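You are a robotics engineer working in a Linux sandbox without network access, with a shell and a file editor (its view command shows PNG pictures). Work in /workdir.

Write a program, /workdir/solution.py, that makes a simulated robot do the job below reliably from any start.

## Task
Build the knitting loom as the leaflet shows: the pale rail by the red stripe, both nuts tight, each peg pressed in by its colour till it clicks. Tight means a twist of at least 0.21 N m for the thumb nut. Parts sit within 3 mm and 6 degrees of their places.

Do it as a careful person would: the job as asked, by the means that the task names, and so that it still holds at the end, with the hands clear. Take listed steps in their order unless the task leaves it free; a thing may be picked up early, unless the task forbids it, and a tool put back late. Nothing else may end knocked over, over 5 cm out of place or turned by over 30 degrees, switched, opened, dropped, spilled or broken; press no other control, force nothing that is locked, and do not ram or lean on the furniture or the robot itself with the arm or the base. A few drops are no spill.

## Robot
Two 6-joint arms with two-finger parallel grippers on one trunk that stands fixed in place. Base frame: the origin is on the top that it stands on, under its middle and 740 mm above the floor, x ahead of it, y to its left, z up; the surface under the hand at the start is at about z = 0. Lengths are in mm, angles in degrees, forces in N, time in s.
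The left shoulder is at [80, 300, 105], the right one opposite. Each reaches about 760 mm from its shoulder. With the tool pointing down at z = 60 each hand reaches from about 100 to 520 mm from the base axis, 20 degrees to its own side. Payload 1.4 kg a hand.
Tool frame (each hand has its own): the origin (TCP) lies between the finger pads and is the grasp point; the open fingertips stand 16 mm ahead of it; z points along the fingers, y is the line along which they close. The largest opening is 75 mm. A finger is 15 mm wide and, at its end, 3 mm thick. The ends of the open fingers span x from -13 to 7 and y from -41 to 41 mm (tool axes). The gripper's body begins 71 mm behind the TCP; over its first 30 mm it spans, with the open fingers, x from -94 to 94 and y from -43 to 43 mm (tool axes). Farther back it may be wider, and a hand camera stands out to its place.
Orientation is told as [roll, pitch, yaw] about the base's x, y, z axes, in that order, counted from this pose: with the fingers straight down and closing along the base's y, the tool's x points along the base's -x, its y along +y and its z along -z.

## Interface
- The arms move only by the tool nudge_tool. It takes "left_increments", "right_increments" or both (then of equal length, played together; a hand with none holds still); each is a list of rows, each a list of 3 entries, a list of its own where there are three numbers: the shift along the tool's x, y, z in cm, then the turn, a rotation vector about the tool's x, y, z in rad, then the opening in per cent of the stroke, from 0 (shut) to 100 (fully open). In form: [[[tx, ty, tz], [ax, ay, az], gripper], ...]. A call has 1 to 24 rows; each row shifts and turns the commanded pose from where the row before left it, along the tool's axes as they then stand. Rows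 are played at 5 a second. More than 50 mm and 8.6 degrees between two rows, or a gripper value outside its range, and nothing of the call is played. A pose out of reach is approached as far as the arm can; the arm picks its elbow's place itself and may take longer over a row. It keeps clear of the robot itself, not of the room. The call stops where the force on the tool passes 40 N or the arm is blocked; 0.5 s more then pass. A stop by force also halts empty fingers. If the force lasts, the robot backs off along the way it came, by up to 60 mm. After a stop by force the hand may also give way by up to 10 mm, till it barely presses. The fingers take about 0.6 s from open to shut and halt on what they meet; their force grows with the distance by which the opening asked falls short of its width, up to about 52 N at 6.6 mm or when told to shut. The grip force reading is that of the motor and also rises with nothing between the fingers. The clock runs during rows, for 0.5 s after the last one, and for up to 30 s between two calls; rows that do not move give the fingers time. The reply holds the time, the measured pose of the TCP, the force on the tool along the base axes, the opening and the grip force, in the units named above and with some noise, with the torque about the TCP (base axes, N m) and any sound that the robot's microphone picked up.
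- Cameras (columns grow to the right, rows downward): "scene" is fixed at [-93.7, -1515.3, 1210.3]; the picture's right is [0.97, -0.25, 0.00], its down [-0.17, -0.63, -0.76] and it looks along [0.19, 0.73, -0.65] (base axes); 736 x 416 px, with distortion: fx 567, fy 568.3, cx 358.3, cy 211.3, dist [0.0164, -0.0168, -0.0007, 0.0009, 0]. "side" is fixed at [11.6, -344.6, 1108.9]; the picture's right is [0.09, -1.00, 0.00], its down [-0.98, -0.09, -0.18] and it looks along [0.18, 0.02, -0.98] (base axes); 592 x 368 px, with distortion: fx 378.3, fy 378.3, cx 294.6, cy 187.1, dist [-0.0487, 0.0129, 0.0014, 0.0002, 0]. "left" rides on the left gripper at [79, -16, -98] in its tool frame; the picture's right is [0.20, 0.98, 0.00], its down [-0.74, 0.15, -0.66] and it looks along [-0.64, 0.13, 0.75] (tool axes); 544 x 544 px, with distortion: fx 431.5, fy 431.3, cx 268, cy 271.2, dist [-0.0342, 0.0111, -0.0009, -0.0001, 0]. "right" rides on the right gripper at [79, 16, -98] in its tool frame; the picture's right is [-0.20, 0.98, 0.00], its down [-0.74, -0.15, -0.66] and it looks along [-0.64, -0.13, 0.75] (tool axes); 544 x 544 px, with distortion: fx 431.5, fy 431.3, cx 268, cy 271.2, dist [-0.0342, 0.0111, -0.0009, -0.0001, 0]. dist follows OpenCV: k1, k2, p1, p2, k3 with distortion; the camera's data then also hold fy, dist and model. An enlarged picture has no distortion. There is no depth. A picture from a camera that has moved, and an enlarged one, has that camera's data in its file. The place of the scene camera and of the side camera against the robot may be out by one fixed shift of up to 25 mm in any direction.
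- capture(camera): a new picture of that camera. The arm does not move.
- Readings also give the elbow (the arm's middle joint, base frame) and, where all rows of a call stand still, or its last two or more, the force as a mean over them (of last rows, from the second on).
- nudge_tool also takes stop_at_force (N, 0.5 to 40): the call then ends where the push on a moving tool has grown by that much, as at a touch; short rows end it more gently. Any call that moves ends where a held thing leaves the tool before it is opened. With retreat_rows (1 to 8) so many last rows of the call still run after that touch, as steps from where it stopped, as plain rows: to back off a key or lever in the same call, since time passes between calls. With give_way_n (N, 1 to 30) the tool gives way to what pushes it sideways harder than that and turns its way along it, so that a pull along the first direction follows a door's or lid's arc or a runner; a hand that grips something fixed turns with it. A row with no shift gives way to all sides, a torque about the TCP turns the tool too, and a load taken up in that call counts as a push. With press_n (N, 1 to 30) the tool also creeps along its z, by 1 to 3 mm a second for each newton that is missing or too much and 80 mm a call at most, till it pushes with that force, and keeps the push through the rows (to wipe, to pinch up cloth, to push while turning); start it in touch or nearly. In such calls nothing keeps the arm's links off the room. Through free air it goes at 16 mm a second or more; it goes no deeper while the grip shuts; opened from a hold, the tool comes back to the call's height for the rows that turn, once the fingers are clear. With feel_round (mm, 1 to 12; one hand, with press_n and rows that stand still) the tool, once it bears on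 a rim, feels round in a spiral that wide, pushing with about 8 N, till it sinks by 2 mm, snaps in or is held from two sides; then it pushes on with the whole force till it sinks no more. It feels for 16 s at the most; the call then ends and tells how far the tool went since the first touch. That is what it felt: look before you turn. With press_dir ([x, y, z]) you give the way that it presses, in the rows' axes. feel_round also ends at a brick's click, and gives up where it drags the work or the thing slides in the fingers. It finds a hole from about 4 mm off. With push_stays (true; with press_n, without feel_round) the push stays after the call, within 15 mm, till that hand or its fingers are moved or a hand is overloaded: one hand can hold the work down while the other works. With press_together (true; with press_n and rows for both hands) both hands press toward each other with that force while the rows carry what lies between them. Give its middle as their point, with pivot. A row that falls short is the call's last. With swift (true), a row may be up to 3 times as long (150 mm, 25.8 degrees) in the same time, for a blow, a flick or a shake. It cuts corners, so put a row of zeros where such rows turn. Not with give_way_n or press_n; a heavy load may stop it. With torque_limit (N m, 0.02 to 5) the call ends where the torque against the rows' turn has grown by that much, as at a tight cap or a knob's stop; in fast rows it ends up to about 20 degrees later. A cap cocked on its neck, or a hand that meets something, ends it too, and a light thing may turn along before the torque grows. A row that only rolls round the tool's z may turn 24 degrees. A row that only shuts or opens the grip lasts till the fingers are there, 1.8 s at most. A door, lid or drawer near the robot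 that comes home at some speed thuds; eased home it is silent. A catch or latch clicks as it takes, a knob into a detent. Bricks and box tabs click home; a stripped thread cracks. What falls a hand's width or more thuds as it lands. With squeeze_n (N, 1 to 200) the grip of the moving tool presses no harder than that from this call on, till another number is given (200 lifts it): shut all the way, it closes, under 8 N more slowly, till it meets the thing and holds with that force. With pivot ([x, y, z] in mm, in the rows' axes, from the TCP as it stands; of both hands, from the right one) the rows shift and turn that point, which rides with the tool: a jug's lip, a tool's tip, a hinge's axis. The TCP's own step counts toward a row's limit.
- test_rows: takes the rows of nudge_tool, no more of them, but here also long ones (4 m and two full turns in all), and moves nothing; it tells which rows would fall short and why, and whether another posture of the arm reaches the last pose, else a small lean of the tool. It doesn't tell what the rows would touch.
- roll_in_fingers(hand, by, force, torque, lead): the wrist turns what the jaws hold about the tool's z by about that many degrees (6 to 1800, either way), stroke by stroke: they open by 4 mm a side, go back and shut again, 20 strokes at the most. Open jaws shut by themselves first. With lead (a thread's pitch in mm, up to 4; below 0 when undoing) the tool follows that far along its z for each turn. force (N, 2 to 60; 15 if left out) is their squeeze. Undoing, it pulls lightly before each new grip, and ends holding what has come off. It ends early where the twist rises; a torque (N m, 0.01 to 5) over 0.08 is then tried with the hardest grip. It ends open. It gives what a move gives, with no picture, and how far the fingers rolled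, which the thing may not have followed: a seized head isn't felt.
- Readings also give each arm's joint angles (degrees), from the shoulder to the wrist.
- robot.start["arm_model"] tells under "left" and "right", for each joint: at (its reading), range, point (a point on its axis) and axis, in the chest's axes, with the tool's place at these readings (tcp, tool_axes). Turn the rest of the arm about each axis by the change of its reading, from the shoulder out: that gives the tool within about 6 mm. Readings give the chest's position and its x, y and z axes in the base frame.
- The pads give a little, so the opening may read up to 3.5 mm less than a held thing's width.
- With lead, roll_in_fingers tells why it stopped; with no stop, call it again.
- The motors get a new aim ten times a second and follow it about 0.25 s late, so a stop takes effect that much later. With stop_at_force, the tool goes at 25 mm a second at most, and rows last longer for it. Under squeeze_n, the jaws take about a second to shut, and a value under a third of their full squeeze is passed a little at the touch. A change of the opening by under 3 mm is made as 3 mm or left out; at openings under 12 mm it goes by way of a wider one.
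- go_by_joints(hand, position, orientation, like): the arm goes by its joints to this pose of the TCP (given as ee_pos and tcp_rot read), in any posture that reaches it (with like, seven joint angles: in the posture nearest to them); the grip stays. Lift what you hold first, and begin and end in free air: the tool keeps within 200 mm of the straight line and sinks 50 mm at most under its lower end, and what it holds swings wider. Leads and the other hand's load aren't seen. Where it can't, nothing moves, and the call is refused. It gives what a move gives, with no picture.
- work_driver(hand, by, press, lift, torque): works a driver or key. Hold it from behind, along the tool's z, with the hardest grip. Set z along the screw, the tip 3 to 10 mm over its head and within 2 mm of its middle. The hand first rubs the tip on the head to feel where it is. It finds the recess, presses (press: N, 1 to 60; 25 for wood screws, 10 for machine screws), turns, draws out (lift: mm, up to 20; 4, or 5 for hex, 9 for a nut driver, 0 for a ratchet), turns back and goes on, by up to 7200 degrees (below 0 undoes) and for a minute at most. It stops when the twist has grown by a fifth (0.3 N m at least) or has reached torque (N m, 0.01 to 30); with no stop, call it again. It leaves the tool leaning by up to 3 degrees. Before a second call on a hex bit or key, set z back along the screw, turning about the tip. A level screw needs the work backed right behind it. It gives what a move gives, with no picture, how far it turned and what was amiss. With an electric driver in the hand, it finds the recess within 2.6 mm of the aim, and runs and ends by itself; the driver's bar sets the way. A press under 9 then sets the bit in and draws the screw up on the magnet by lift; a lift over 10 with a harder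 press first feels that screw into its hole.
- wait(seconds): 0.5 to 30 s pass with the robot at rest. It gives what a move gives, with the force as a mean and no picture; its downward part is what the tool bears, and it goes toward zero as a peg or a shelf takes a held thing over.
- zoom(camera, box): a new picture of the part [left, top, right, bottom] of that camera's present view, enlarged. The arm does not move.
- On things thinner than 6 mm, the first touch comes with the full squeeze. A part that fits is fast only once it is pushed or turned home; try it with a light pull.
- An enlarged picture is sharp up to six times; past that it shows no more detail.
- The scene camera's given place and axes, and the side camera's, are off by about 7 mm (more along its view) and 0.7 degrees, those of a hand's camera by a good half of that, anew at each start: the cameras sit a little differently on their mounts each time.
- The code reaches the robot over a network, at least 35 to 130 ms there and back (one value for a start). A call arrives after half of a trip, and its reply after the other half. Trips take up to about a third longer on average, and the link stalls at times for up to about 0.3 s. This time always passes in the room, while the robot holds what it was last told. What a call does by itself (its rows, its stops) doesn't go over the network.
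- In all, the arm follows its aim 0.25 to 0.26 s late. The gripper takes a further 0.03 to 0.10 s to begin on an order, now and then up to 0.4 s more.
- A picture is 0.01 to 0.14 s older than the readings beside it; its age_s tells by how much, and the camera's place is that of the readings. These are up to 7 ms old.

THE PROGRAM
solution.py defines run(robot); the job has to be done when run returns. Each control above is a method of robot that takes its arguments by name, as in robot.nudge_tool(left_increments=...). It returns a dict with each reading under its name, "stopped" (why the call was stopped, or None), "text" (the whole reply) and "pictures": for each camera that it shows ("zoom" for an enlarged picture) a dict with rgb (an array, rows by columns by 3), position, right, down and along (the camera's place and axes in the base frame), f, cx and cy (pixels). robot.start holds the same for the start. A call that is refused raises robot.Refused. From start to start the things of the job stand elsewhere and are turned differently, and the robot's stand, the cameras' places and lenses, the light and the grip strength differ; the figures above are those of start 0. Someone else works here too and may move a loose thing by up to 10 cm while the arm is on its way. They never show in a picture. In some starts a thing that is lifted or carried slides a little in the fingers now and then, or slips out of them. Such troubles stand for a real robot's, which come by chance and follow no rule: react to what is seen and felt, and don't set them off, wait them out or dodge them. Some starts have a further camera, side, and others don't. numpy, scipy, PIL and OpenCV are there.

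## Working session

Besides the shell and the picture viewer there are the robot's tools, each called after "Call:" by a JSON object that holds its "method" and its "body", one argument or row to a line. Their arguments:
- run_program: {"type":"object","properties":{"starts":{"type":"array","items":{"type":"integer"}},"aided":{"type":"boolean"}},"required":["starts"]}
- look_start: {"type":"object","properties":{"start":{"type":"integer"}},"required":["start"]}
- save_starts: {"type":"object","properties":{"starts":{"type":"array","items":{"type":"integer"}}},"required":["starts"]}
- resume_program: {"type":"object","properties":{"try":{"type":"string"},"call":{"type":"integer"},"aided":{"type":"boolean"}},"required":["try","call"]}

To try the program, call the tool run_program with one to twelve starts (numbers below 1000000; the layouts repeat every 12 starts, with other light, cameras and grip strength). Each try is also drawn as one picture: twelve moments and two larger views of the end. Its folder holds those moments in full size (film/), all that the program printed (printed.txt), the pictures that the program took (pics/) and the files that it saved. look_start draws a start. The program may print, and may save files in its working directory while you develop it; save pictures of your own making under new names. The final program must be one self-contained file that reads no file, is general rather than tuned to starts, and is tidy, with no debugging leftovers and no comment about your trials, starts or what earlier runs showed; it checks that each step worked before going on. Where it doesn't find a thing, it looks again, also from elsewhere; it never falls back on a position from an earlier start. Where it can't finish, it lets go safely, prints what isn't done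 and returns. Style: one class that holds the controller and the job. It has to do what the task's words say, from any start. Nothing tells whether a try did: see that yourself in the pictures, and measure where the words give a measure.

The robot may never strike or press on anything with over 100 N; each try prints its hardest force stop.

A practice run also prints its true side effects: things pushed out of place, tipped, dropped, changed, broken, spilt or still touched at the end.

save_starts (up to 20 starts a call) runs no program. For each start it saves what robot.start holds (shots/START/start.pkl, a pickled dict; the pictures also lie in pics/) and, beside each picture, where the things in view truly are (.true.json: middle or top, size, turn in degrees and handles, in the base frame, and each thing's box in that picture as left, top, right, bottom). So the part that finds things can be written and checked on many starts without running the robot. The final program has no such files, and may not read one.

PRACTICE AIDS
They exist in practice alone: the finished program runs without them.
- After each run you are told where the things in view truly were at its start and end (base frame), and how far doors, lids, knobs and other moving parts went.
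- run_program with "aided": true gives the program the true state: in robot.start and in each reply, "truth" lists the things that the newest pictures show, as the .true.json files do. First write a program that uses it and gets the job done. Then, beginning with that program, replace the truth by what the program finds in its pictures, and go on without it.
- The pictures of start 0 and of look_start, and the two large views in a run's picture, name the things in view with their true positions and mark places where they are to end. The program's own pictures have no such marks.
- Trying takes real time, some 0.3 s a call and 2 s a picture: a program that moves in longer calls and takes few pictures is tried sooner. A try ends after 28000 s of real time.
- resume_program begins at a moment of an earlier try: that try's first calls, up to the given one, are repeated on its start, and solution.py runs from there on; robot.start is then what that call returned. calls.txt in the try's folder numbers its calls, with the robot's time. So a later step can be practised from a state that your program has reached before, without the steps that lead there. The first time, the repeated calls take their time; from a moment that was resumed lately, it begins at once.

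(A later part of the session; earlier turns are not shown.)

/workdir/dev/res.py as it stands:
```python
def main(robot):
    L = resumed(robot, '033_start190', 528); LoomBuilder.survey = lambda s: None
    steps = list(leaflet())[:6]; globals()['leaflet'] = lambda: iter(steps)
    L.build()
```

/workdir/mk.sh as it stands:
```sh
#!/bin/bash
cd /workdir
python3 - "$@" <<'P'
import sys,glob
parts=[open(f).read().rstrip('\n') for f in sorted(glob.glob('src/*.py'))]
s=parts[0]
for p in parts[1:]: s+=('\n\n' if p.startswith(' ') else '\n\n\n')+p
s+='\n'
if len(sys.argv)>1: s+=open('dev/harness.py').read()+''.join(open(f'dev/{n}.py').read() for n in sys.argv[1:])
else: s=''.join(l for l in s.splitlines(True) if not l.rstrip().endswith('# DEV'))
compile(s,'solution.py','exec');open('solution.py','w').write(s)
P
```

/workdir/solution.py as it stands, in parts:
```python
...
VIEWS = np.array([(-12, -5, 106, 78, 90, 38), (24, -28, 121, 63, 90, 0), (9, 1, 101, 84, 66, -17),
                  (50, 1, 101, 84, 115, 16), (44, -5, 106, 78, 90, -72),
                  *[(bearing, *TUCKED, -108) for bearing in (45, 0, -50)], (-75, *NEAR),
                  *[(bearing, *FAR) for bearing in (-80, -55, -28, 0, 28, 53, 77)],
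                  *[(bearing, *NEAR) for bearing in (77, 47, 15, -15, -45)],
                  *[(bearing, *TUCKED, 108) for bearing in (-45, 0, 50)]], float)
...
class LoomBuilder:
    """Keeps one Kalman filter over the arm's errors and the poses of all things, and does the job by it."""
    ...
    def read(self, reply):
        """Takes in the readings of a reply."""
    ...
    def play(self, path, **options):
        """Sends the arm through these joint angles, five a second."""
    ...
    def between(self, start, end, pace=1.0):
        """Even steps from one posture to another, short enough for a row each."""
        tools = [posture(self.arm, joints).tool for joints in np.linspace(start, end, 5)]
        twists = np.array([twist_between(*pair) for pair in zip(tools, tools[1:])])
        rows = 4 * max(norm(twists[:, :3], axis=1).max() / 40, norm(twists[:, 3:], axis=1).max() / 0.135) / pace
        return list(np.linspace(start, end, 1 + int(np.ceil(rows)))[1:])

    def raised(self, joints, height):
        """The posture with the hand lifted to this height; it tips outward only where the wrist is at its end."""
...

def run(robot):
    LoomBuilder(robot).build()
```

Call:
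{"method": "run_program", "body": {
  "starts": [210,211,212,213,214,215,216,217,218,219,220,221],
  "aided": false
}}

```text
start 210: the program ran to its end; ended at 1498 s after 1238 calls; force stops 0; side effects: none; picture: runs/036_start210/film.png
truly, at the start (base frame, mm): knitting loom stand middle [268.0, -250.0, 41.0], turned -94.0 degrees; pale rail middle [384.0, -166.0, 11.0], turned -86.0 degrees; dark rail middle [461.0, -297.0, 11.0], turned -88.0 degrees; clamp bar middle [279.0, -21.0, 7.0], turned -169.0 degrees; clamp bar middle [131.0, -123.0, 7.0], turned 13.0 degrees; orange loom peg middle [102.0, -454.0, 7.0], turned -142.0 degrees; teal loom peg middle [386.0, -486.0, 7.0], turned 88.0 degrees; orange loom peg middle [196.0, -484.0, 7.0], turned -167.0 degrees; teal loom peg middle [288.0, -592.0, 34.0], turned 90.0 degrees; orange loom peg middle [181.0, -683.0, 7.0], turned -121.0 degrees; teal loom peg middle [160.0, -520.0, 7.0], turned 95.0 degrees; orange loom peg middle [387.0, -375.0, 7.0], turned 108.0 degrees; teal loom peg middle [355.0, -743.0, 7.0], turned -73.0 degrees; orange loom peg middle [380.0, -589.0, 7.0], turned -63.0 degrees; teal loom peg middle [83.0, -592.0, 7.0], turned -65.0 degrees; thumb nut middle [130.0, 27.0, 8.0], turned 127.0 degrees
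truly, at the end (base frame, mm): knitting loom stand middle [268.0, -250.0, 41.0], turned -94.0 degrees; pale rail middle [239.0, -248.0, 45.0], turned -94.0 degrees; dark rail middle [296.0, -252.0, 45.0], turned 86.0 degrees; clamp bar middle [259.0, -380.0, 63.0], turned 86.0 degrees; clamp bar middle [275.0, -121.0, 63.0], turned -94.0 degrees; orange loom peg middle [293.0, -292.0, 72.0], turned 180.0 degrees; teal loom peg middle [290.0, -332.0, 72.0], turned 155.0 degrees; orange loom peg middle [239.0, -248.0, 73.0], turned 173.0 degrees; teal loom peg middle [301.0, -172.0, 72.0], turned -175.0 degrees; orange loom peg middle [245.0, -169.0, 72.0], turned -168.0 degrees; teal loom peg middle [296.0, -252.0, 73.0], turned -176.0 degrees; orange loom peg middle [298.0, -212.0, 73.0], turned -164.0 degrees; teal loom peg middle [237.0, -288.0, 72.0], turned 154.0 degrees; orange loom peg middle [234.0, -328.0, 72.0], turned 135.0 degrees; teal loom peg middle [242.0, -209.0, 73.0], turned -168.0 degrees; thumb nut middle [276.0, -120.0, 77.0], turned 76.0 degrees
The loom is built.

start 211: the program ran to its end; ended at 1606 s after 1448 calls; force stops 0; side effects: none; picture: runs/036_start211/film.png
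truly, at the start (base frame, mm): knitting loom stand middle [261.0, -265.0, 41.0], turned -87.0 degrees; pale rail middle [379.0, -235.0, 11.0], turned -90.0 degrees; dark rail middle [435.0, -232.0, 11.0], turned -86.0 degrees; clamp bar middle [429.0, -15.0, 7.0], turned 158.0 degrees; clamp bar middle [185.0, -42.0, 7.0], turned -75.0 degrees; orange loom peg middle [243.0, -466.0, 34.0], turned 90.0 degrees; teal loom peg middle [347.0, -523.0, 7.0], turned -46.0 degrees; orange loom peg middle [68.0, -472.0, 7.0], turned -87.0 degrees; teal loom peg middle [431.0, -510.0, 7.0], turned 172.0 degrees; orange loom peg middle [203.0, -707.0, 7.0], turned -130.0 degrees; teal loom peg middle [243.0, -550.0, 34.0], turned 90.0 degrees; orange loom peg middle [387.0, -453.0, 7.0], turned 169.0 degrees; teal loom peg middle [283.0, -726.0, 7.0], turned 93.0 degrees; orange loom peg middle [371.0, -607.0, 7.0], turned -67.0 degrees; teal loom peg middle [192.0, -558.0, 7.0], turned 83.0 degrees; thumb nut middle [270.0, 52.0, 8.0], turned -119.0 degrees
truly, at the end (base frame, mm): knitting loom stand middle [261.0, -265.0, 41.0], turned -87.0 degrees; pale rail middle [233.0, -266.0, 45.0], turned -87.0 degrees; dark rail middle [289.0, -264.0, 45.0], turned -87.0 degrees; clamp bar middle [266.0, -396.0, 63.0], turned 93.0 degrees; clamp bar middle [255.0, -135.0, 63.0], turned -87.0 degrees; orange loom peg middle [291.0, -304.0, 72.0], turned 153.0 degrees; teal loom peg middle [285.0, -184.0, 72.0], turned -171.0 degrees; orange loom peg middle [237.0, -346.0, 72.0], turned -157.0 degrees; teal loom peg middle [231.0, -226.0, 73.0], turned -172.0 degrees; orange loom peg middle [287.0, -224.0, 72.0], turned -173.0 degrees; teal loom peg middle [293.0, -344.0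, 72.0], turned 152.0 degrees; orange loom peg middle [229.0, -186.0, 72.0], turned -153.0 degrees; teal loom peg middle [235.0, -306.0, 72.0], turned -156.0 degrees; orange loom peg middle [233.0, -266.0, 73.0], turned -173.0 degrees; teal loom peg middle [289.0, -264.0, 73.0], turned -168.0 degrees; thumb nut middle [255.0, -136.0, 77.0], turned -45.0 degrees
The loom is built.

start 212: the program ran to its end; ended at 1468 s after 1237 calls; force stops 0; side effects: none; picture: runs/036_start212/film.png
truly, at the start (base frame, mm): knitting loom stand middle [280.0, -200.0, 41.0], turned -90.0 degrees; pale rail middle [411.0, -224.0, 11.0], turned -93.0 degrees; dark rail middle [479.0, -90.0, 11.0], turned 94.0 degrees; clamp bar middle [390.0, 52.0, 7.0], turned -69.0 degrees; clamp bar middle [266.0, 15.0, 7.0], turned -123.0 degrees; orange loom peg middle [156.0, -274.0, 7.0], turned -158.0 degrees; teal loom peg middle [473.0, -434.0, 7.0], turned -103.0 degrees; orange loom peg middle [243.0, -458.0, 34.0], turned 90.0 degrees; teal loom peg middle [405.0, -533.0, 7.0], turned 13.0 degrees; orange loom peg middle [164.0, -502.0, 7.0], turned -151.0 degrees; teal loom peg middle [243.0, -500.0, 34.0], turned 90.0 degrees; orange loom peg middle [430.0, -410.0, 7.0], turned 81.0 degrees; teal loom peg middle [176.0, -675.0, 7.0], turned -115.0 degrees; orange loom peg middle [288.0, -500.0, 34.0], turned 90.0 degrees; teal loom peg middle [243.0, -542.0, 34.0], turned 90.0 degrees; thumb nut middle [163.0, 126.0, 8.0], turned 163.0 degrees
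truly, at the end (base frame, mm): knitting loom stand middle [280.0, -200.0, 41.0], turned -90.0 degrees; pale rail middle [251.0, -201.0, 45.0], turned -90.0 degrees; dark rail middle [307.0, -200.0, 45.0], turned -90.0 degrees; clamp bar middle [279.0, -330.0, 63.0], turned -90.0 degrees; clamp bar middle [279.0, -70.0, 63.0], turned 90.0 degrees; orange loom peg middle [251.0, -281.0, 73.0], turned -161.0 degrees; teal loom peg middle [307.0, -280.0, 73.0], turned -179.0 degrees; orange loom peg middle [307.0, -160.0, 72.0], turned 171.0 degrees; teal loom peg middle [251.0, -161.0, 73.0], turned -141.0 degrees; orange loom peg middle [251.0, -120.0, 72.0], turned -139.0 degrees; teal loom peg middle [307.0, -120.0, 73.0], turned -149.0 degrees; orange loom peg middle [251.0, -201.0, 72.0], turned -141.0 degrees; teal loom peg middle [251.0, -241.0, 73.0], turned -145.0 degrees; orange loom peg middle [307.0, -240.0, 72.0], turned 171.0 degrees; teal loom peg middle [307.0, -200.0, 72.0], turned -170.0 degrees; thumb nut middle [280.0, -70.0, 77.0], turned -124.0 degrees
The loom is built.

start 213: the program ran to its end; ended at 1254 s after 1041 calls; force stops 0; side effects: none; picture: runs/036_start213/film.png
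truly, at the start (base frame, mm): knitting loom stand middle [267.0, -253.0, 41.0], turned -85.0 degrees; pale rail middle [381.0, -242.0, 11.0], turned -92.0 degrees; dark rail middle [444.0, -226.0, 11.0], turned -90.0 degrees; clamp bar middle [378.0, 6.0, 7.0], turned -42.0 degrees; clamp bar middle [248.0, -14.0, 7.0], turned -121.0 degrees; orange loom peg middle [150.0, -338.0, 7.0], turned 103.0 degrees; teal loom peg middle [414.0, -454.0, 7.0], turned 100.0 degrees; orange loom peg middle [243.0, -508.0, 34.0], turned 90.0 degrees; teal loom peg middle [322.0, -604.0, 7.0], turned 154.0 degrees; orange loom peg middle [123.0, -699.0, 7.0], turned -76.0 degrees; teal loom peg middle [243.0, -550.0, 34.0], turned 90.0 degrees; orange loom peg middle [363.0, -489.0, 7.0], turned 116.0 degrees; teal loom peg middle [344.0, -725.0, 7.0], turned -108.0 degrees; orange loom peg middle [350.0, -563.0, 7.0], turned 156.0 degrees; teal loom peg middle [90.0, -500.0, 7.0], turned 160.0 degrees; thumb nut middle [121.0, 47.0, 8.0], turned 126.0 degrees
truly, at the end (base frame, mm): knitting loom stand middle [267.0, -253.0, 41.0], turned -85.0 degrees; pale rail middle [238.0, -256.0, 45.0], turned -85.0 degrees; dark rail middle [295.0, -250.0, 45.0], turned -84.0 degrees; clamp bar middle [278.0, -381.0, 63.0], turned -84.0 degrees; clamp bar middle [254.0, -124.0, 63.0], turned -84.0 degrees; orange loom peg middle [246.0, -335.0, 72.0], turned 154.0 degrees; teal loom peg middle [295.0, -250.0, 72.0], turned -158.0 degrees; orange loom peg middle [299.0, -290.0, 73.0], turned 176.0 degrees; teal loom peg middle [242.0, -296.0, 72.0], turned -170.0 degrees; orange loom peg middle [291.0, -210.0, 73.0], turned -167.0 degrees; teal loom peg middle [302.0, -330.0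, 72.0], turned 158.0 degrees; orange loom peg middle [231.0, -176.0, 72.0], turned -131.0 degrees; teal loom peg middle [235.0, -216.0, 73.0], turned 174.0 degrees; orange loom peg middle [238.0, -256.0, 72.0], turned -156.0 degrees; teal loom peg middle [287.0, -170.0, 72.0], turned -167.0 degrees; thumb nut middle [254.0, -123.0, 77.0], turned 151.0 degrees
The loom is built.

start 214: the program ran to its end; ended at 1606 s after 1357 calls; force stops 0; side effects: none; picture: runs/036_start214/film.png
truly, at the start (base frame, mm): knitting loom stand middle [280.0, -150.0, 41.0], turned -90.0 degrees; pale rail middle [403.0, -155.0, 11.0], turned -88.0 degrees; dark rail middle [478.0, -195.0, 11.0], turned 84.0 degrees; clamp bar middle [119.0, -127.0, 7.0], turned 99.0 degrees; clamp bar middle [352.0, 89.0, 7.0], turned -68.0 degrees; orange loom peg middle [171.0, -350.0, 7.0], turned 85.0 degrees; teal loom peg middle [323.0, -396.0, 7.0], turned 93.0 degrees; orange loom peg middle [243.0, -408.0, 34.0], turned 90.0 degrees; teal loom peg middle [364.0, -526.0, 7.0], turned 53.0 degrees; orange loom peg middle [187.0, -521.0, 7.0], turned -148.0 degrees; teal loom peg middle [243.0, -450.0, 34.0], turned 90.0 degrees; orange loom peg middle [393.0, -345.0, 7.0], turned 67.0 degrees; teal loom peg middle [352.0, -604.0, 7.0], turned -114.0 degrees; orange loom peg middle [430.0, -437.0, 7.0], turned 153.0 degrees; teal loom peg middle [243.0, -492.0, 34.0], turned 90.0 degrees; thumb nut middle [163.0, 180.0, 8.0], turned 153.0 degrees
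truly, at the end (base frame, mm): knitting loom stand middle [280.0, -150.0, 41.0], turned -90.0 degrees; pale rail middle [252.0, -151.0, 45.0], turned -90.0 degrees; dark rail middle [308.0, -151.0, 45.0], turned 90.0 degrees; clamp bar middle [280.0, -21.0, 63.0], turned 90.0 degrees; clamp bar middle [279.0, -280.0, 63.0], turned -90.0 degrees; orange loom peg middle [308.0, -191.0, 72.0], turned -143.0 degrees; teal loom peg middle [251.0, -111.0, 73.0], turned -104.0 degrees; orange loom peg middle [308.0, -111.0, 73.0], turned -170.0 degrees; teal loom peg middle [308.0, -231.0, 72.0], turned -161.0 degrees; orange loom peg middle [252.0, -71.0, 73.0], turned -121.0 degrees; teal loom peg middle [308.0, -151.0, 72.0], turned 172.0 degrees; orange loom peg middle [252.0, -151.0, 73.0], turned -153.0 degrees; teal loom peg middle [252.0, -191.0, 72.0], turned -157.0 degrees; orange loom peg middle [252.0, -231.0, 73.0], turned -165.0 degrees; teal loom peg middle [308.0, -71.0, 72.0], turned -152.0 degrees; thumb nut middle [280.0, -20.0, 77.0], turned -101.0 degrees
The loom is built.

start 215: the program ran to its end; ended at 1471 s after 1244 calls; force stops 0; side effects: none; picture: runs/036_start215/film.png
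truly, at the start (base frame, mm): knitting loom stand middle [280.0, -150.0, 41.0], turned -90.0 degrees; pale rail middle [408.0, -187.0, 11.0], turned -88.0 degrees; dark rail middle [473.0, -135.0, 11.0], turned 93.0 degrees; clamp bar middle [169.0, 82.0, 7.0], turned -165.0 degrees; clamp bar middle [346.0, 85.0, 7.0], turned 86.0 degrees; orange loom peg middle [132.0, -185.0, 7.0], turned 85.0 degrees; teal loom peg middle [411.0, -403.0, 7.0], turned 83.0 degrees; orange loom peg middle [158.0, -372.0, 7.0], turned -4.0 degrees; teal loom peg middle [288.0, -492.0, 34.0], turned 90.0 degrees; orange loom peg middle [262.0, -596.0, 7.0], turned -85.0 degrees; teal loom peg middle [87.0, -422.0, 7.0], turned 162.0 degrees; orange loom peg middle [344.0, -336.0, 7.0], turned 138.0 degrees; teal loom peg middle [422.0, -508.0, 7.0], turned -89.0 degrees; orange loom peg middle [288.0, -450.0, 34.0], turned 90.0 degrees; teal loom peg middle [96.0, -499.0, 7.0], turned -90.0 degrees; thumb nut middle [64.0, 140.0, 8.0], turned -83.0 degrees
truly, at the end (base frame, mm): knitting loom stand middle [280.0, -150.0, 41.0], turned -90.0 degrees; pale rail middle [251.0, -151.0, 45.0], turned -90.0 degrees; dark rail middle [307.0, -150.0, 45.0], turned -90.0 degrees; clamp bar middle [281.0, -20.0, 63.0], turned 90.0 degrees; clamp bar middle [279.0, -280.0, 63.0], turned 90.0 degrees; orange loom peg middle [252.0, -70.0, 73.0], turned -121.0 degrees; teal loom peg middle [307.0, -230.0, 72.0], turned -176.0 degrees; orange loom peg middle [251.0, -231.0, 72.0], turned -179.0 degrees; teal loom peg middle [307.0, -70.0, 72.0], turned -170.0 degrees; orange loom peg middle [252.0, -150.0, 73.0], turned -135.0 degrees; teal loom peg middle [307.0, -150.0, 73.0], turned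 -146.0 degrees; orange loom peg middle [307.0, -190.0, 72.0], turned -157.0 degrees; teal loom peg middle [252.0, -190.0, 73.0], turned -159.0 degrees; orange loom peg middle [307.0, -110.0, 72.0], turned -170.0 degrees; teal loom peg middle [252.0, -110.0, 73.0], turned -104.0 degrees; thumb nut middle [280.0, -280.0, 77.0], turned -7.0 degrees
The loom is built.

start 216: the program ran to its end; ended at 1259 s after 1053 calls; force stops 0; side effects: none; picture: runs/036_start216/film.png
truly, at the start (base frame, mm): knitting loom stand middle [275.0, -252.0, 41.0], turned -93.0 degrees; pale rail middle [386.0, -237.0, 11.0], turned -91.0 degrees; dark rail middle [469.0, -269.0, 11.0], turned -85.0 degrees; clamp bar middle [167.0, -125.0, 7.0], turned -14.0 degrees; clamp bar middle [462.0, -21.0, 7.0], turned -128.0 degrees; orange loom peg middle [243.0, -466.0, 34.0], turned 90.0 degrees; teal loom peg middle [358.0, -522.0, 7.0], turned 126.0 degrees; orange loom peg middle [243.0, -508.0, 34.0], turned 90.0 degrees; teal loom peg middle [383.0, -604.0, 7.0], turned 90.0 degrees; orange loom peg middle [177.0, -615.0, 7.0], turned -78.0 degrees; teal loom peg middle [89.0, -442.0, 7.0], turned -14.0 degrees; orange loom peg middle [386.0, -459.0, 7.0], turned -137.0 degrees; teal loom peg middle [288.0, -634.0, 34.0], turned 90.0 degrees; orange loom peg middle [288.0, -550.0, 34.0], turned 90.0 degrees; teal loom peg middle [243.0, -592.0, 34.0], turned 90.0 degrees; thumb nut middle [62.0, 85.0, 8.0], turned 148.0 degrees
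truly, at the end (base frame, mm): knitting loom stand middle [275.0, -252.0, 41.0], turned -93.0 degrees; pale rail middle [247.0, -251.0, 45.0], turned -93.0 degrees; dark rail middle [302.0, -254.0, 45.0], turned 87.0 degrees; clamp bar middle [281.0, -122.0, 63.0], turned -93.0 degrees; clamp bar middle [267.0, -382.0, 63.0], turned -93.0 degrees; orange loom peg middle [300.0, -294.0, 72.0], turned 169.0 degrees; teal loom peg middle [298.0, -334.0, 73.0], turned 159.0 degrees; orange loom peg middle [304.0, -214.0, 73.0], turned -171.0 degrees; teal loom peg middle [249.0, -211.0, 73.0], turned 178.0 degrees; orange loom peg middle [251.0, -171.0, 72.0], turned -128.0 degrees; teal loom peg middle [245.0, -291.0, 73.0], turned 175.0 degrees; orange loom peg middle [247.0, -251.0, 73.0], turned -163.0 degrees; teal loom peg middle [307.0, -174.0, 73.0], turned -153.0 degrees; orange loom peg middle [242.0, -331.0, 73.0], turned 170.0 degrees; teal loom peg middle [302.0, -254.0, 72.0], turned -173.0 degrees; thumb nut middle [268.0, -382.0, 77.0], turned 110.0 degrees
The loom is built.

start 217: the program ran to its end; ended at 1368 s after 1162 calls; force stops 0; side effects: none; picture: runs/036_start217/film.png
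truly, at the start (base frame, mm): knitting loom stand middle [243.0, -218.0, 41.0], turned -102.0 degrees; pale rail middle [412.0, -198.0, 11.0], turned -89.0 degrees; dark rail middle [466.0, -298.0, 11.0], turned 88.0 degrees; clamp bar middle [85.0, -39.0, 7.0], turned -2.0 degrees; clamp bar middle [261.0, 16.0, 7.0], turned 84.0 degrees; orange loom peg middle [324.0, -420.0, 7.0], turned -180.0 degrees; teal loom peg middle [386.0, -513.0, 7.0], turned 4.0 degrees; orange loom peg middle [243.0, -508.0, 34.0], turned 90.0 degrees; teal loom peg middle [433.0, -566.0, 7.0], turned -81.0 degrees; orange loom peg middle [112.0, -631.0, 7.0], turned -77.0 degrees; teal loom peg middle [243.0, -550.0, 34.0], turned 90.0 degrees; orange loom peg middle [327.0, -476.0, 7.0], turned 84.0 degrees; teal loom peg middle [366.0, -576.0, 7.0], turned -65.0 degrees; orange loom peg middle [288.0, -550.0, 34.0], turned 90.0 degrees; teal loom peg middle [243.0, -592.0, 34.0], turned 90.0 degrees; thumb nut middle [249.0, 236.0, 8.0], turned 77.0 degrees
truly, at the end (base frame, mm): knitting loom stand middle [243.0, -218.0, 41.0], turned -102.0 degrees; pale rail middle [215.0, -213.0, 45.0], turned -102.0 degrees; dark rail middle [270.0, -224.0, 45.0], turned 78.0 degrees; clamp bar middle [215.0, -346.0, 63.0], turned -102.0 degrees; clamp bar middle [270.0, -91.0, 63.0], turned 78.0 degrees; orange loom peg middle [198.0, -291.0, 72.0], turned -172.0 degrees; teal loom peg middle [286.0, -146.0, 72.0], turned 163.0 degrees; teal loom peg middle [223.0, -174.0, 73.0], turned -107.0 degrees; orange loom peg middle [215.0, -213.0, 73.0], turned -145.0 degrees; teal loom peg middle [253.0, -303.0, 73.0], turned 178.0 degrees; orange loom peg middle [231.0, -134.0, 73.0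], turned -108.0 degrees; teal loom peg middle [206.0, -252.0, 73.0], turned -108.0 degrees; thumb nut middle [216.0, -345.0, 77.0], turned -37.0 degrees; thumb nut middle [270.0, -91.0, 77.0], turned -36.0 degrees; peg holder middle [265.0, -551.0, 9.0], turned -90.0 degrees
The loom is built.

start 218: the program ran to its end; ended at 1287 s after 1046 calls; force stops 0; side effects: none; picture: runs/036_start218/film.png
truly, at the start (base frame, mm): knitting loom stand middle [280.0, -250.0, 41.0], turned -90.0 degrees; pale rail middle [380.0, -236.0, 11.0], turned -94.0 degrees; dark rail middle [441.0, -377.0, 11.0], turned -89.0 degrees; clamp bar middle [349.0, 47.0, 7.0], turned -11.0 degrees; clamp bar middle [141.0, -136.0, 7.0], turned -122.0 degrees; orange loom peg middle [146.0, -444.0, 7.0], turned 9.0 degrees; teal loom peg middle [288.0, -508.0, 34.0], turned 90.0 degrees; orange loom peg middle [243.0, -508.0, 34.0], turned 90.0 degrees; teal loom peg middle [288.0, -592.0, 34.0], turned 90.0 degrees; orange loom peg middle [131.0, -643.0, 7.0], turned -46.0 degrees; teal loom peg middle [95.0, -503.0, 7.0], turned -103.0 degrees; orange loom peg middle [338.0, -479.0, 7.0], turned -139.0 degrees; teal loom peg middle [288.0, -634.0, 34.0], turned 90.0 degrees; orange loom peg middle [288.0, -550.0, 34.0], turned 90.0 degrees; teal loom peg middle [186.0, -547.0, 7.0], turned 85.0 degrees; thumb nut middle [285.0, 22.0, 8.0], turned -54.0 degrees
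truly, at the end (base frame, mm): knitting loom stand middle [280.0, -250.0, 41.0], turned -90.0 degrees; pale rail middle [251.0, -251.0, 45.0], turned -90.0 degrees; dark rail middle [308.0, -249.0, 45.0], turned 90.0 degrees; clamp bar middle [280.0, -381.0, 63.0], turned -90.0 degrees; clamp bar middle [279.0, -120.0, 63.0], turned 90.0 degrees; orange loom peg middle [252.0, -331.0, 73.0], turned 170.0 degrees; teal loom peg middle [307.0, -169.0, 72.0], turned -170.0 degrees; orange loom peg middle [308.0, -289.0, 72.0], turned 171.0 degrees; teal loom peg middle [308.0, -329.0, 72.0], turned 172.0 degrees; orange loom peg middle [251.0, -171.0, 72.0], turned -122.0 degrees; teal loom peg middle [251.0, -211.0, 72.0], turned -159.0 degrees; orange loom peg middle [252.0, -251.0, 72.0], turned -179.0 degrees; teal loom peg middle [308.0, -249.0, 72.0], turned -168.0 degrees; orange loom peg middle [307.0, -209.0, 72.0], turned -170.0 degrees; teal loom peg middle [252.0, -291.0, 72.0], turned -170.0 degrees; thumb nut middle [280.0, -380.0, 77.0], turned -104.0 degrees
The loom is built.

start 219: the program ran to its end; ended at 1346 s after 1146 calls; force stops 0; side effects: none; picture: runs/036_start219/film.png
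truly, at the start (base frame, mm): knitting loom stand middle [265.0, -253.0, 41.0], turned -89.0 degrees; pale rail middle [379.0, -322.0, 11.0], turned -92.0 degrees; dark rail middle [468.0, -142.0, 11.0], turned -95.0 degrees; clamp bar middle [401.0, -12.0, 7.0], turned 176.0 degrees; clamp bar middle [140.0, -76.0, 7.0], turned 57.0 degrees; orange loom peg middle [165.0, -389.0, 7.0], turned 78.0 degrees; teal loom peg middle [288.0, -508.0, 34.0], turned 90.0 degrees; orange loom peg middle [70.0, -432.0, 7.0], turned -34.0 degrees; teal loom peg middle [385.0, -538.0, 7.0], turned 30.0 degrees; orange loom peg middle [133.0, -735.0, 7.0], turned -95.0 degrees; teal loom peg middle [152.0, -530.0, 7.0], turned 131.0 degrees; orange loom peg middle [288.0, -466.0, 34.0], turned 90.0 degrees; teal loom peg middle [431.0, -602.0, 7.0], turned 127.0 degrees; orange loom peg middle [288.0, -550.0, 34.0], turned 90.0 degrees; teal loom peg middle [243.0, -592.0, 34.0], turned 90.0 degrees; thumb nut middle [244.0, 74.0, 8.0], turned 126.0 degrees
truly, at the end (base frame, mm): knitting loom stand middle [266.0, -253.0, 41.0], turned -89.0 degrees; pale rail middle [238.0, -253.0, 45.0], turned 91.0 degrees; dark rail middle [294.0, -252.0, 45.0], turned 91.0 degrees; clamp bar middle [268.0, -382.0, 63.0], turned 91.0 degrees; clamp bar middle [263.0, -122.0, 63.0], turned -89.0 degrees; orange loom peg middle [236.0, -173.0, 72.0], turned -147.0 degrees; teal loom peg middle [292.0, -172.0, 72.0], turned 171.0 degrees; orange loom peg middle [239.0, -333.0, 73.0], turned 148.0 degrees; teal loom peg middle [237.0, -213.0, 72.0], turned -139.0 degrees; orange loom peg middle [238.0, -253.0, 72.0], turned -158.0 degrees; teal loom peg middle [295.0, -332.0, 72.0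], turned 179.0 degrees; orange loom peg middle [293.0, -212.0, 73.0], turned 170.0 degrees; teal loom peg middle [238.0, -293.0, 73.0], turned 147.0 degrees; orange loom peg middle [294.0, -292.0, 73.0], turned 151.0 degrees; teal loom peg middle [294.0, -252.0, 72.0], turned -170.0 degrees; thumb nut middle [268.0, -382.0, 77.0], turned 95.0 degrees
The loom is built.

start 220: the program ran to its end; ended at 1466 s after 1433 calls; force stops 0; side effects: none; picture: runs/036_start220/film.png
truly, at the start (base frame, mm): knitting loom stand middle [280.0, -235.0, 41.0], turned -91.0 degrees; pale rail middle [390.0, -250.0, 11.0], turned -90.0 degrees; dark rail middle [446.0, -237.0, 11.0], turned -93.0 degrees; clamp bar middle [283.0, 21.0, 7.0], turned -72.0 degrees; clamp bar middle [111.0, -102.0, 7.0], turned 21.0 degrees; orange loom peg middle [131.0, -389.0, 7.0], turned 178.0 degrees; teal loom peg middle [420.0, -463.0, 7.0], turned -57.0 degrees; orange loom peg middle [149.0, -479.0, 7.0], turned 164.0 degrees; teal loom peg middle [282.0, -577.0, 34.0], turned 89.0 degrees; orange loom peg middle [130.0, -711.0, 7.0], turned 164.0 degrees; teal loom peg middle [238.0, -534.0, 34.0], turned 89.0 degrees; orange loom peg middle [337.0, -437.0, 7.0], turned -89.0 degrees; teal loom peg middle [339.0, -696.0, 7.0], turned -159.0 degrees; orange loom peg middle [283.0, -535.0, 34.0], turned 89.0 degrees; teal loom peg middle [155.0, -609.0, 7.0], turned 83.0 degrees; thumb nut middle [149.0, 85.0, 8.0], turned -37.0 degrees
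truly, at the end (base frame, mm): knitting loom stand middle [280.0, -235.0, 41.0], turned -91.0 degrees; pale rail middle [252.0, -235.0, 45.0], turned -91.0 degrees; dark rail middle [308.0, -236.0, 45.0], turned -91.0 degrees; clamp bar middle [282.0, -105.0, 63.0], turned -91.0 degrees; clamp bar middle [277.0, -364.0, 63.0], turned -91.0 degrees; orange loom peg middle [253.0, -155.0, 73.0], turned -106.0 degrees; teal loom peg middle [251.0, -275.0, 72.0], turned -178.0 degrees; orange loom peg middle [250.0, -315.0, 72.0], turned -161.0 degrees; teal loom peg middle [308.0, -236.0, 72.0], turned 169.0 degrees; orange loom peg middle [252.0, -235.0, 73.0], turned 175.0 degrees; teal loom peg middle [306.0, -316.0, 72.0], turned 149.0 degrees; orange loom peg middle [308.0, -196.0, 73.0], turned -34.0 degrees; teal loom peg middle [253.0, -195.0, 73.0], turned -178.0 degrees; orange loom peg middle [307.0, -276.0, 73.0], turned 170.0 degrees; teal loom peg middle [309.0, -156.0, 73.0], turned 165.0 degrees; thumb nut middle [282.0, -105.0, 77.0], turned 17.0 degrees
The loom is built.

start 221: the program ran to its end; ended at 1456 s after 1146 calls; force stops 0; side effects: none; picture: runs/036_start221/film.png
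truly, at the start (base frame, mm): knitting loom stand middle [271.0, -258.0, 41.0], turned -90.0 degrees; pale rail middle [381.0, -245.0, 11.0], turned -93.0 degrees; dark rail middle [453.0, -258.0, 11.0], turned 99.0 degrees; clamp bar middle [476.0, -2.0, 7.0], turned -67.0 degrees; clamp bar middle [216.0, -27.0, 7.0], turned -102.0 degrees; orange loom peg middle [243.0, -466.0, 34.0], turned 90.0 degrees; teal loom peg middle [345.0, -521.0, 7.0], turned 53.0 degrees; orange loom peg middle [80.0, -502.0, 7.0], turned -90.0 degrees; teal loom peg middle [288.0, -592.0, 34.0], turned 90.0 degrees; orange loom peg middle [169.0, -702.0, 7.0], turned 161.0 degrees; teal loom peg middle [143.0, -524.0, 7.0], turned 69.0 degrees; orange loom peg middle [402.0, -437.0, 7.0], turned 171.0 degrees; teal loom peg middle [301.0, -696.0, 7.0], turned 173.0 degrees; orange loom peg middle [288.0, -550.0, 34.0], turned 90.0 degrees; teal loom peg middle [163.0, -577.0, 7.0], turned 142.0 degrees; thumb nut middle [306.0, 103.0, 8.0], turned 128.0 degrees
truly, at the end (base frame, mm): knitting loom stand middle [271.0, -258.0, 41.0], turned -90.0 degrees; pale rail middle [243.0, -258.0, 45.0], turned -90.0 degrees; dark rail middle [298.0, -258.0, 45.0], turned -90.0 degrees; clamp bar middle [270.0, -388.0, 63.0], turned -90.0 degrees; clamp bar middle [270.0, -128.0, 63.0], turned -90.0 degrees; orange loom peg middle [298.0, -218.0, 73.0], turned 171.0 degrees; teal loom peg middle [243.0, -298.0, 73.0], turned 172.0 degrees; orange loom peg middle [243.0, -178.0, 73.0], turned -89.0 degrees; teal loom peg middle [298.0, -178.0, 72.0], turned -171.0 degrees; orange loom peg middle [243.0, -258.0, 73.0], turned -162.0 degrees; teal loom peg middle [298.0, -338.0, 72.0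], turned 180.0 degrees; orange loom peg middle [243.0, -338.0, 73.0], turned 176.0 degrees; teal loom peg middle [243.0, -218.0, 73.0], turned -122.0 degrees; orange loom peg middle [298.0, -298.0, 72.0], turned 170.0 degrees; teal loom peg middle [298.0, -258.0, 73.0], turned -176.0 degrees; thumb nut middle [271.0, -388.0, 77.0], turned 135.0 degrees
The loom is built.
```

```bash
cd /workdir && md5sum solution.py /tmp/final_036.py; ls runs/036_start210 runs/036_start217; head -c 1500 runs/036_start217/calls.txt; echo; tail -n 4 runs/036_start217/calls.txt | cut -c1-400; cat runs/036_start217/printed.txt
```

```text
73a51015ad1fee55ed7ca7de49cfe57c  solution.py
73a51015ad1fee55ed7ca7de49cfe57c  /tmp/final_036.py
runs/036_start210:
calls.txt
film
film.png
pics
printed.txt
solution.py

runs/036_start217:
calls.txt
film
film.png
pics
printed.txt
solution.py
1 5.4 s nudge_tool
2 8.0 s nudge_tool
3 8.1 s capture
4 11.8 s nudge_tool
5 11.9 s capture
6 14.3 s nudge_tool
7 14.5 s capture
8 17.4 s nudge_tool
9 17.4 s capture
10 20.9 s nudge_tool
11 21.0 s capture
12 23.0 s nudge_tool
13 23.1 s capture
14 25.3 s nudge_tool
15 25.4 s capture
16 28.1 s nudge_tool
17 28.1 s capture
18 33.0 s nudge_tool
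19 33.1 s capture
20 34.9 s nudge_tool
21 35.0 s capture
22 37.1 s nudge_tool
23 37.1 s capture
24 39.0 s nudge_tool
25 39.1 s capture
26 41.1 s nudge_tool
27 41.2 s capture
28 43.5 s nudge_tool
29 43.5 s capture
30 45.8 s nudge_tool
31 45.9 s capture
32 47.9 s nudge_tool
33 48.0 s capture
34 49.8 s nudge_tool
35 49.9 s capture
36 51.9 s nudge_tool
37 52.0 s capture
38 54.1 s nudge_tool
39 54.1 s capture
40 56.2 s nudge_tool
41 56.3 s capture
42 58.3 s nudge_tool
43 58.4 s capture
44 62.5 s nudge_tool
45 62.6 s capture
46 65.2 s nudge_tool
47 65.3 s capture
48 68.2 s nudge_tool
49 68.2 s capture
50 82.2 s nudge_tool
51 82.3 s test_rows
52 82.4 s test_rows
53 82.6 s test_rows
54 82.7 s test_rows
55 83.9 s nudge_tool
56 84.0 s test_rows
57 89.6 s nudge_tool
58 89.6 s capture
59 89.8 s zoom
60 91.0 s nudge_tool
61 92.0 s nudge_tool
62 94.4 s nudge_tool
63 96.8 s nudge_tool
64 96.9 s capture
65 98.0 s nudge_tool
66 99.6 s nudge_tool
67 100.4 s nudge_tool
68 101.6 s nudge_tool
69 102.8 s nudge_tool
70 102.9 s capture
71 107.3 s nudge_tool
72 107.4 s capture
73 108.5 s nudge_tool
74 110.9 s nudge_tool
75 111.0 s capture
76 111.2 s zoom
77 113.7 s
1159 1361.5 s nudge_tool
1160 1362.7 s nudge_tool
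1161 1362.8 s capture
1162 1367.6 s nudge_tool
The loom is built.
```

View /workdir/runs/036_start217/film.png

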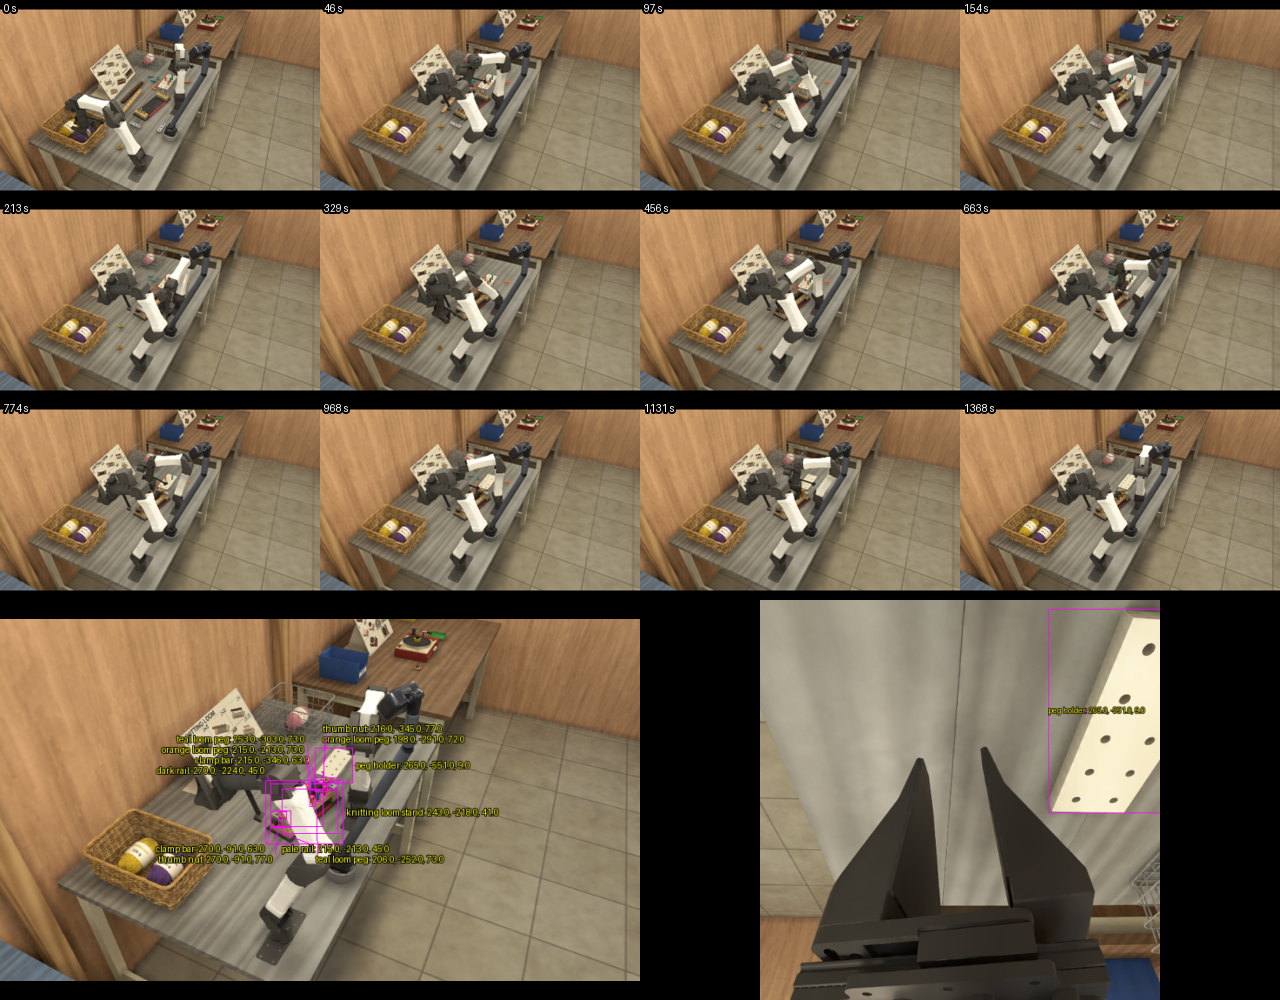

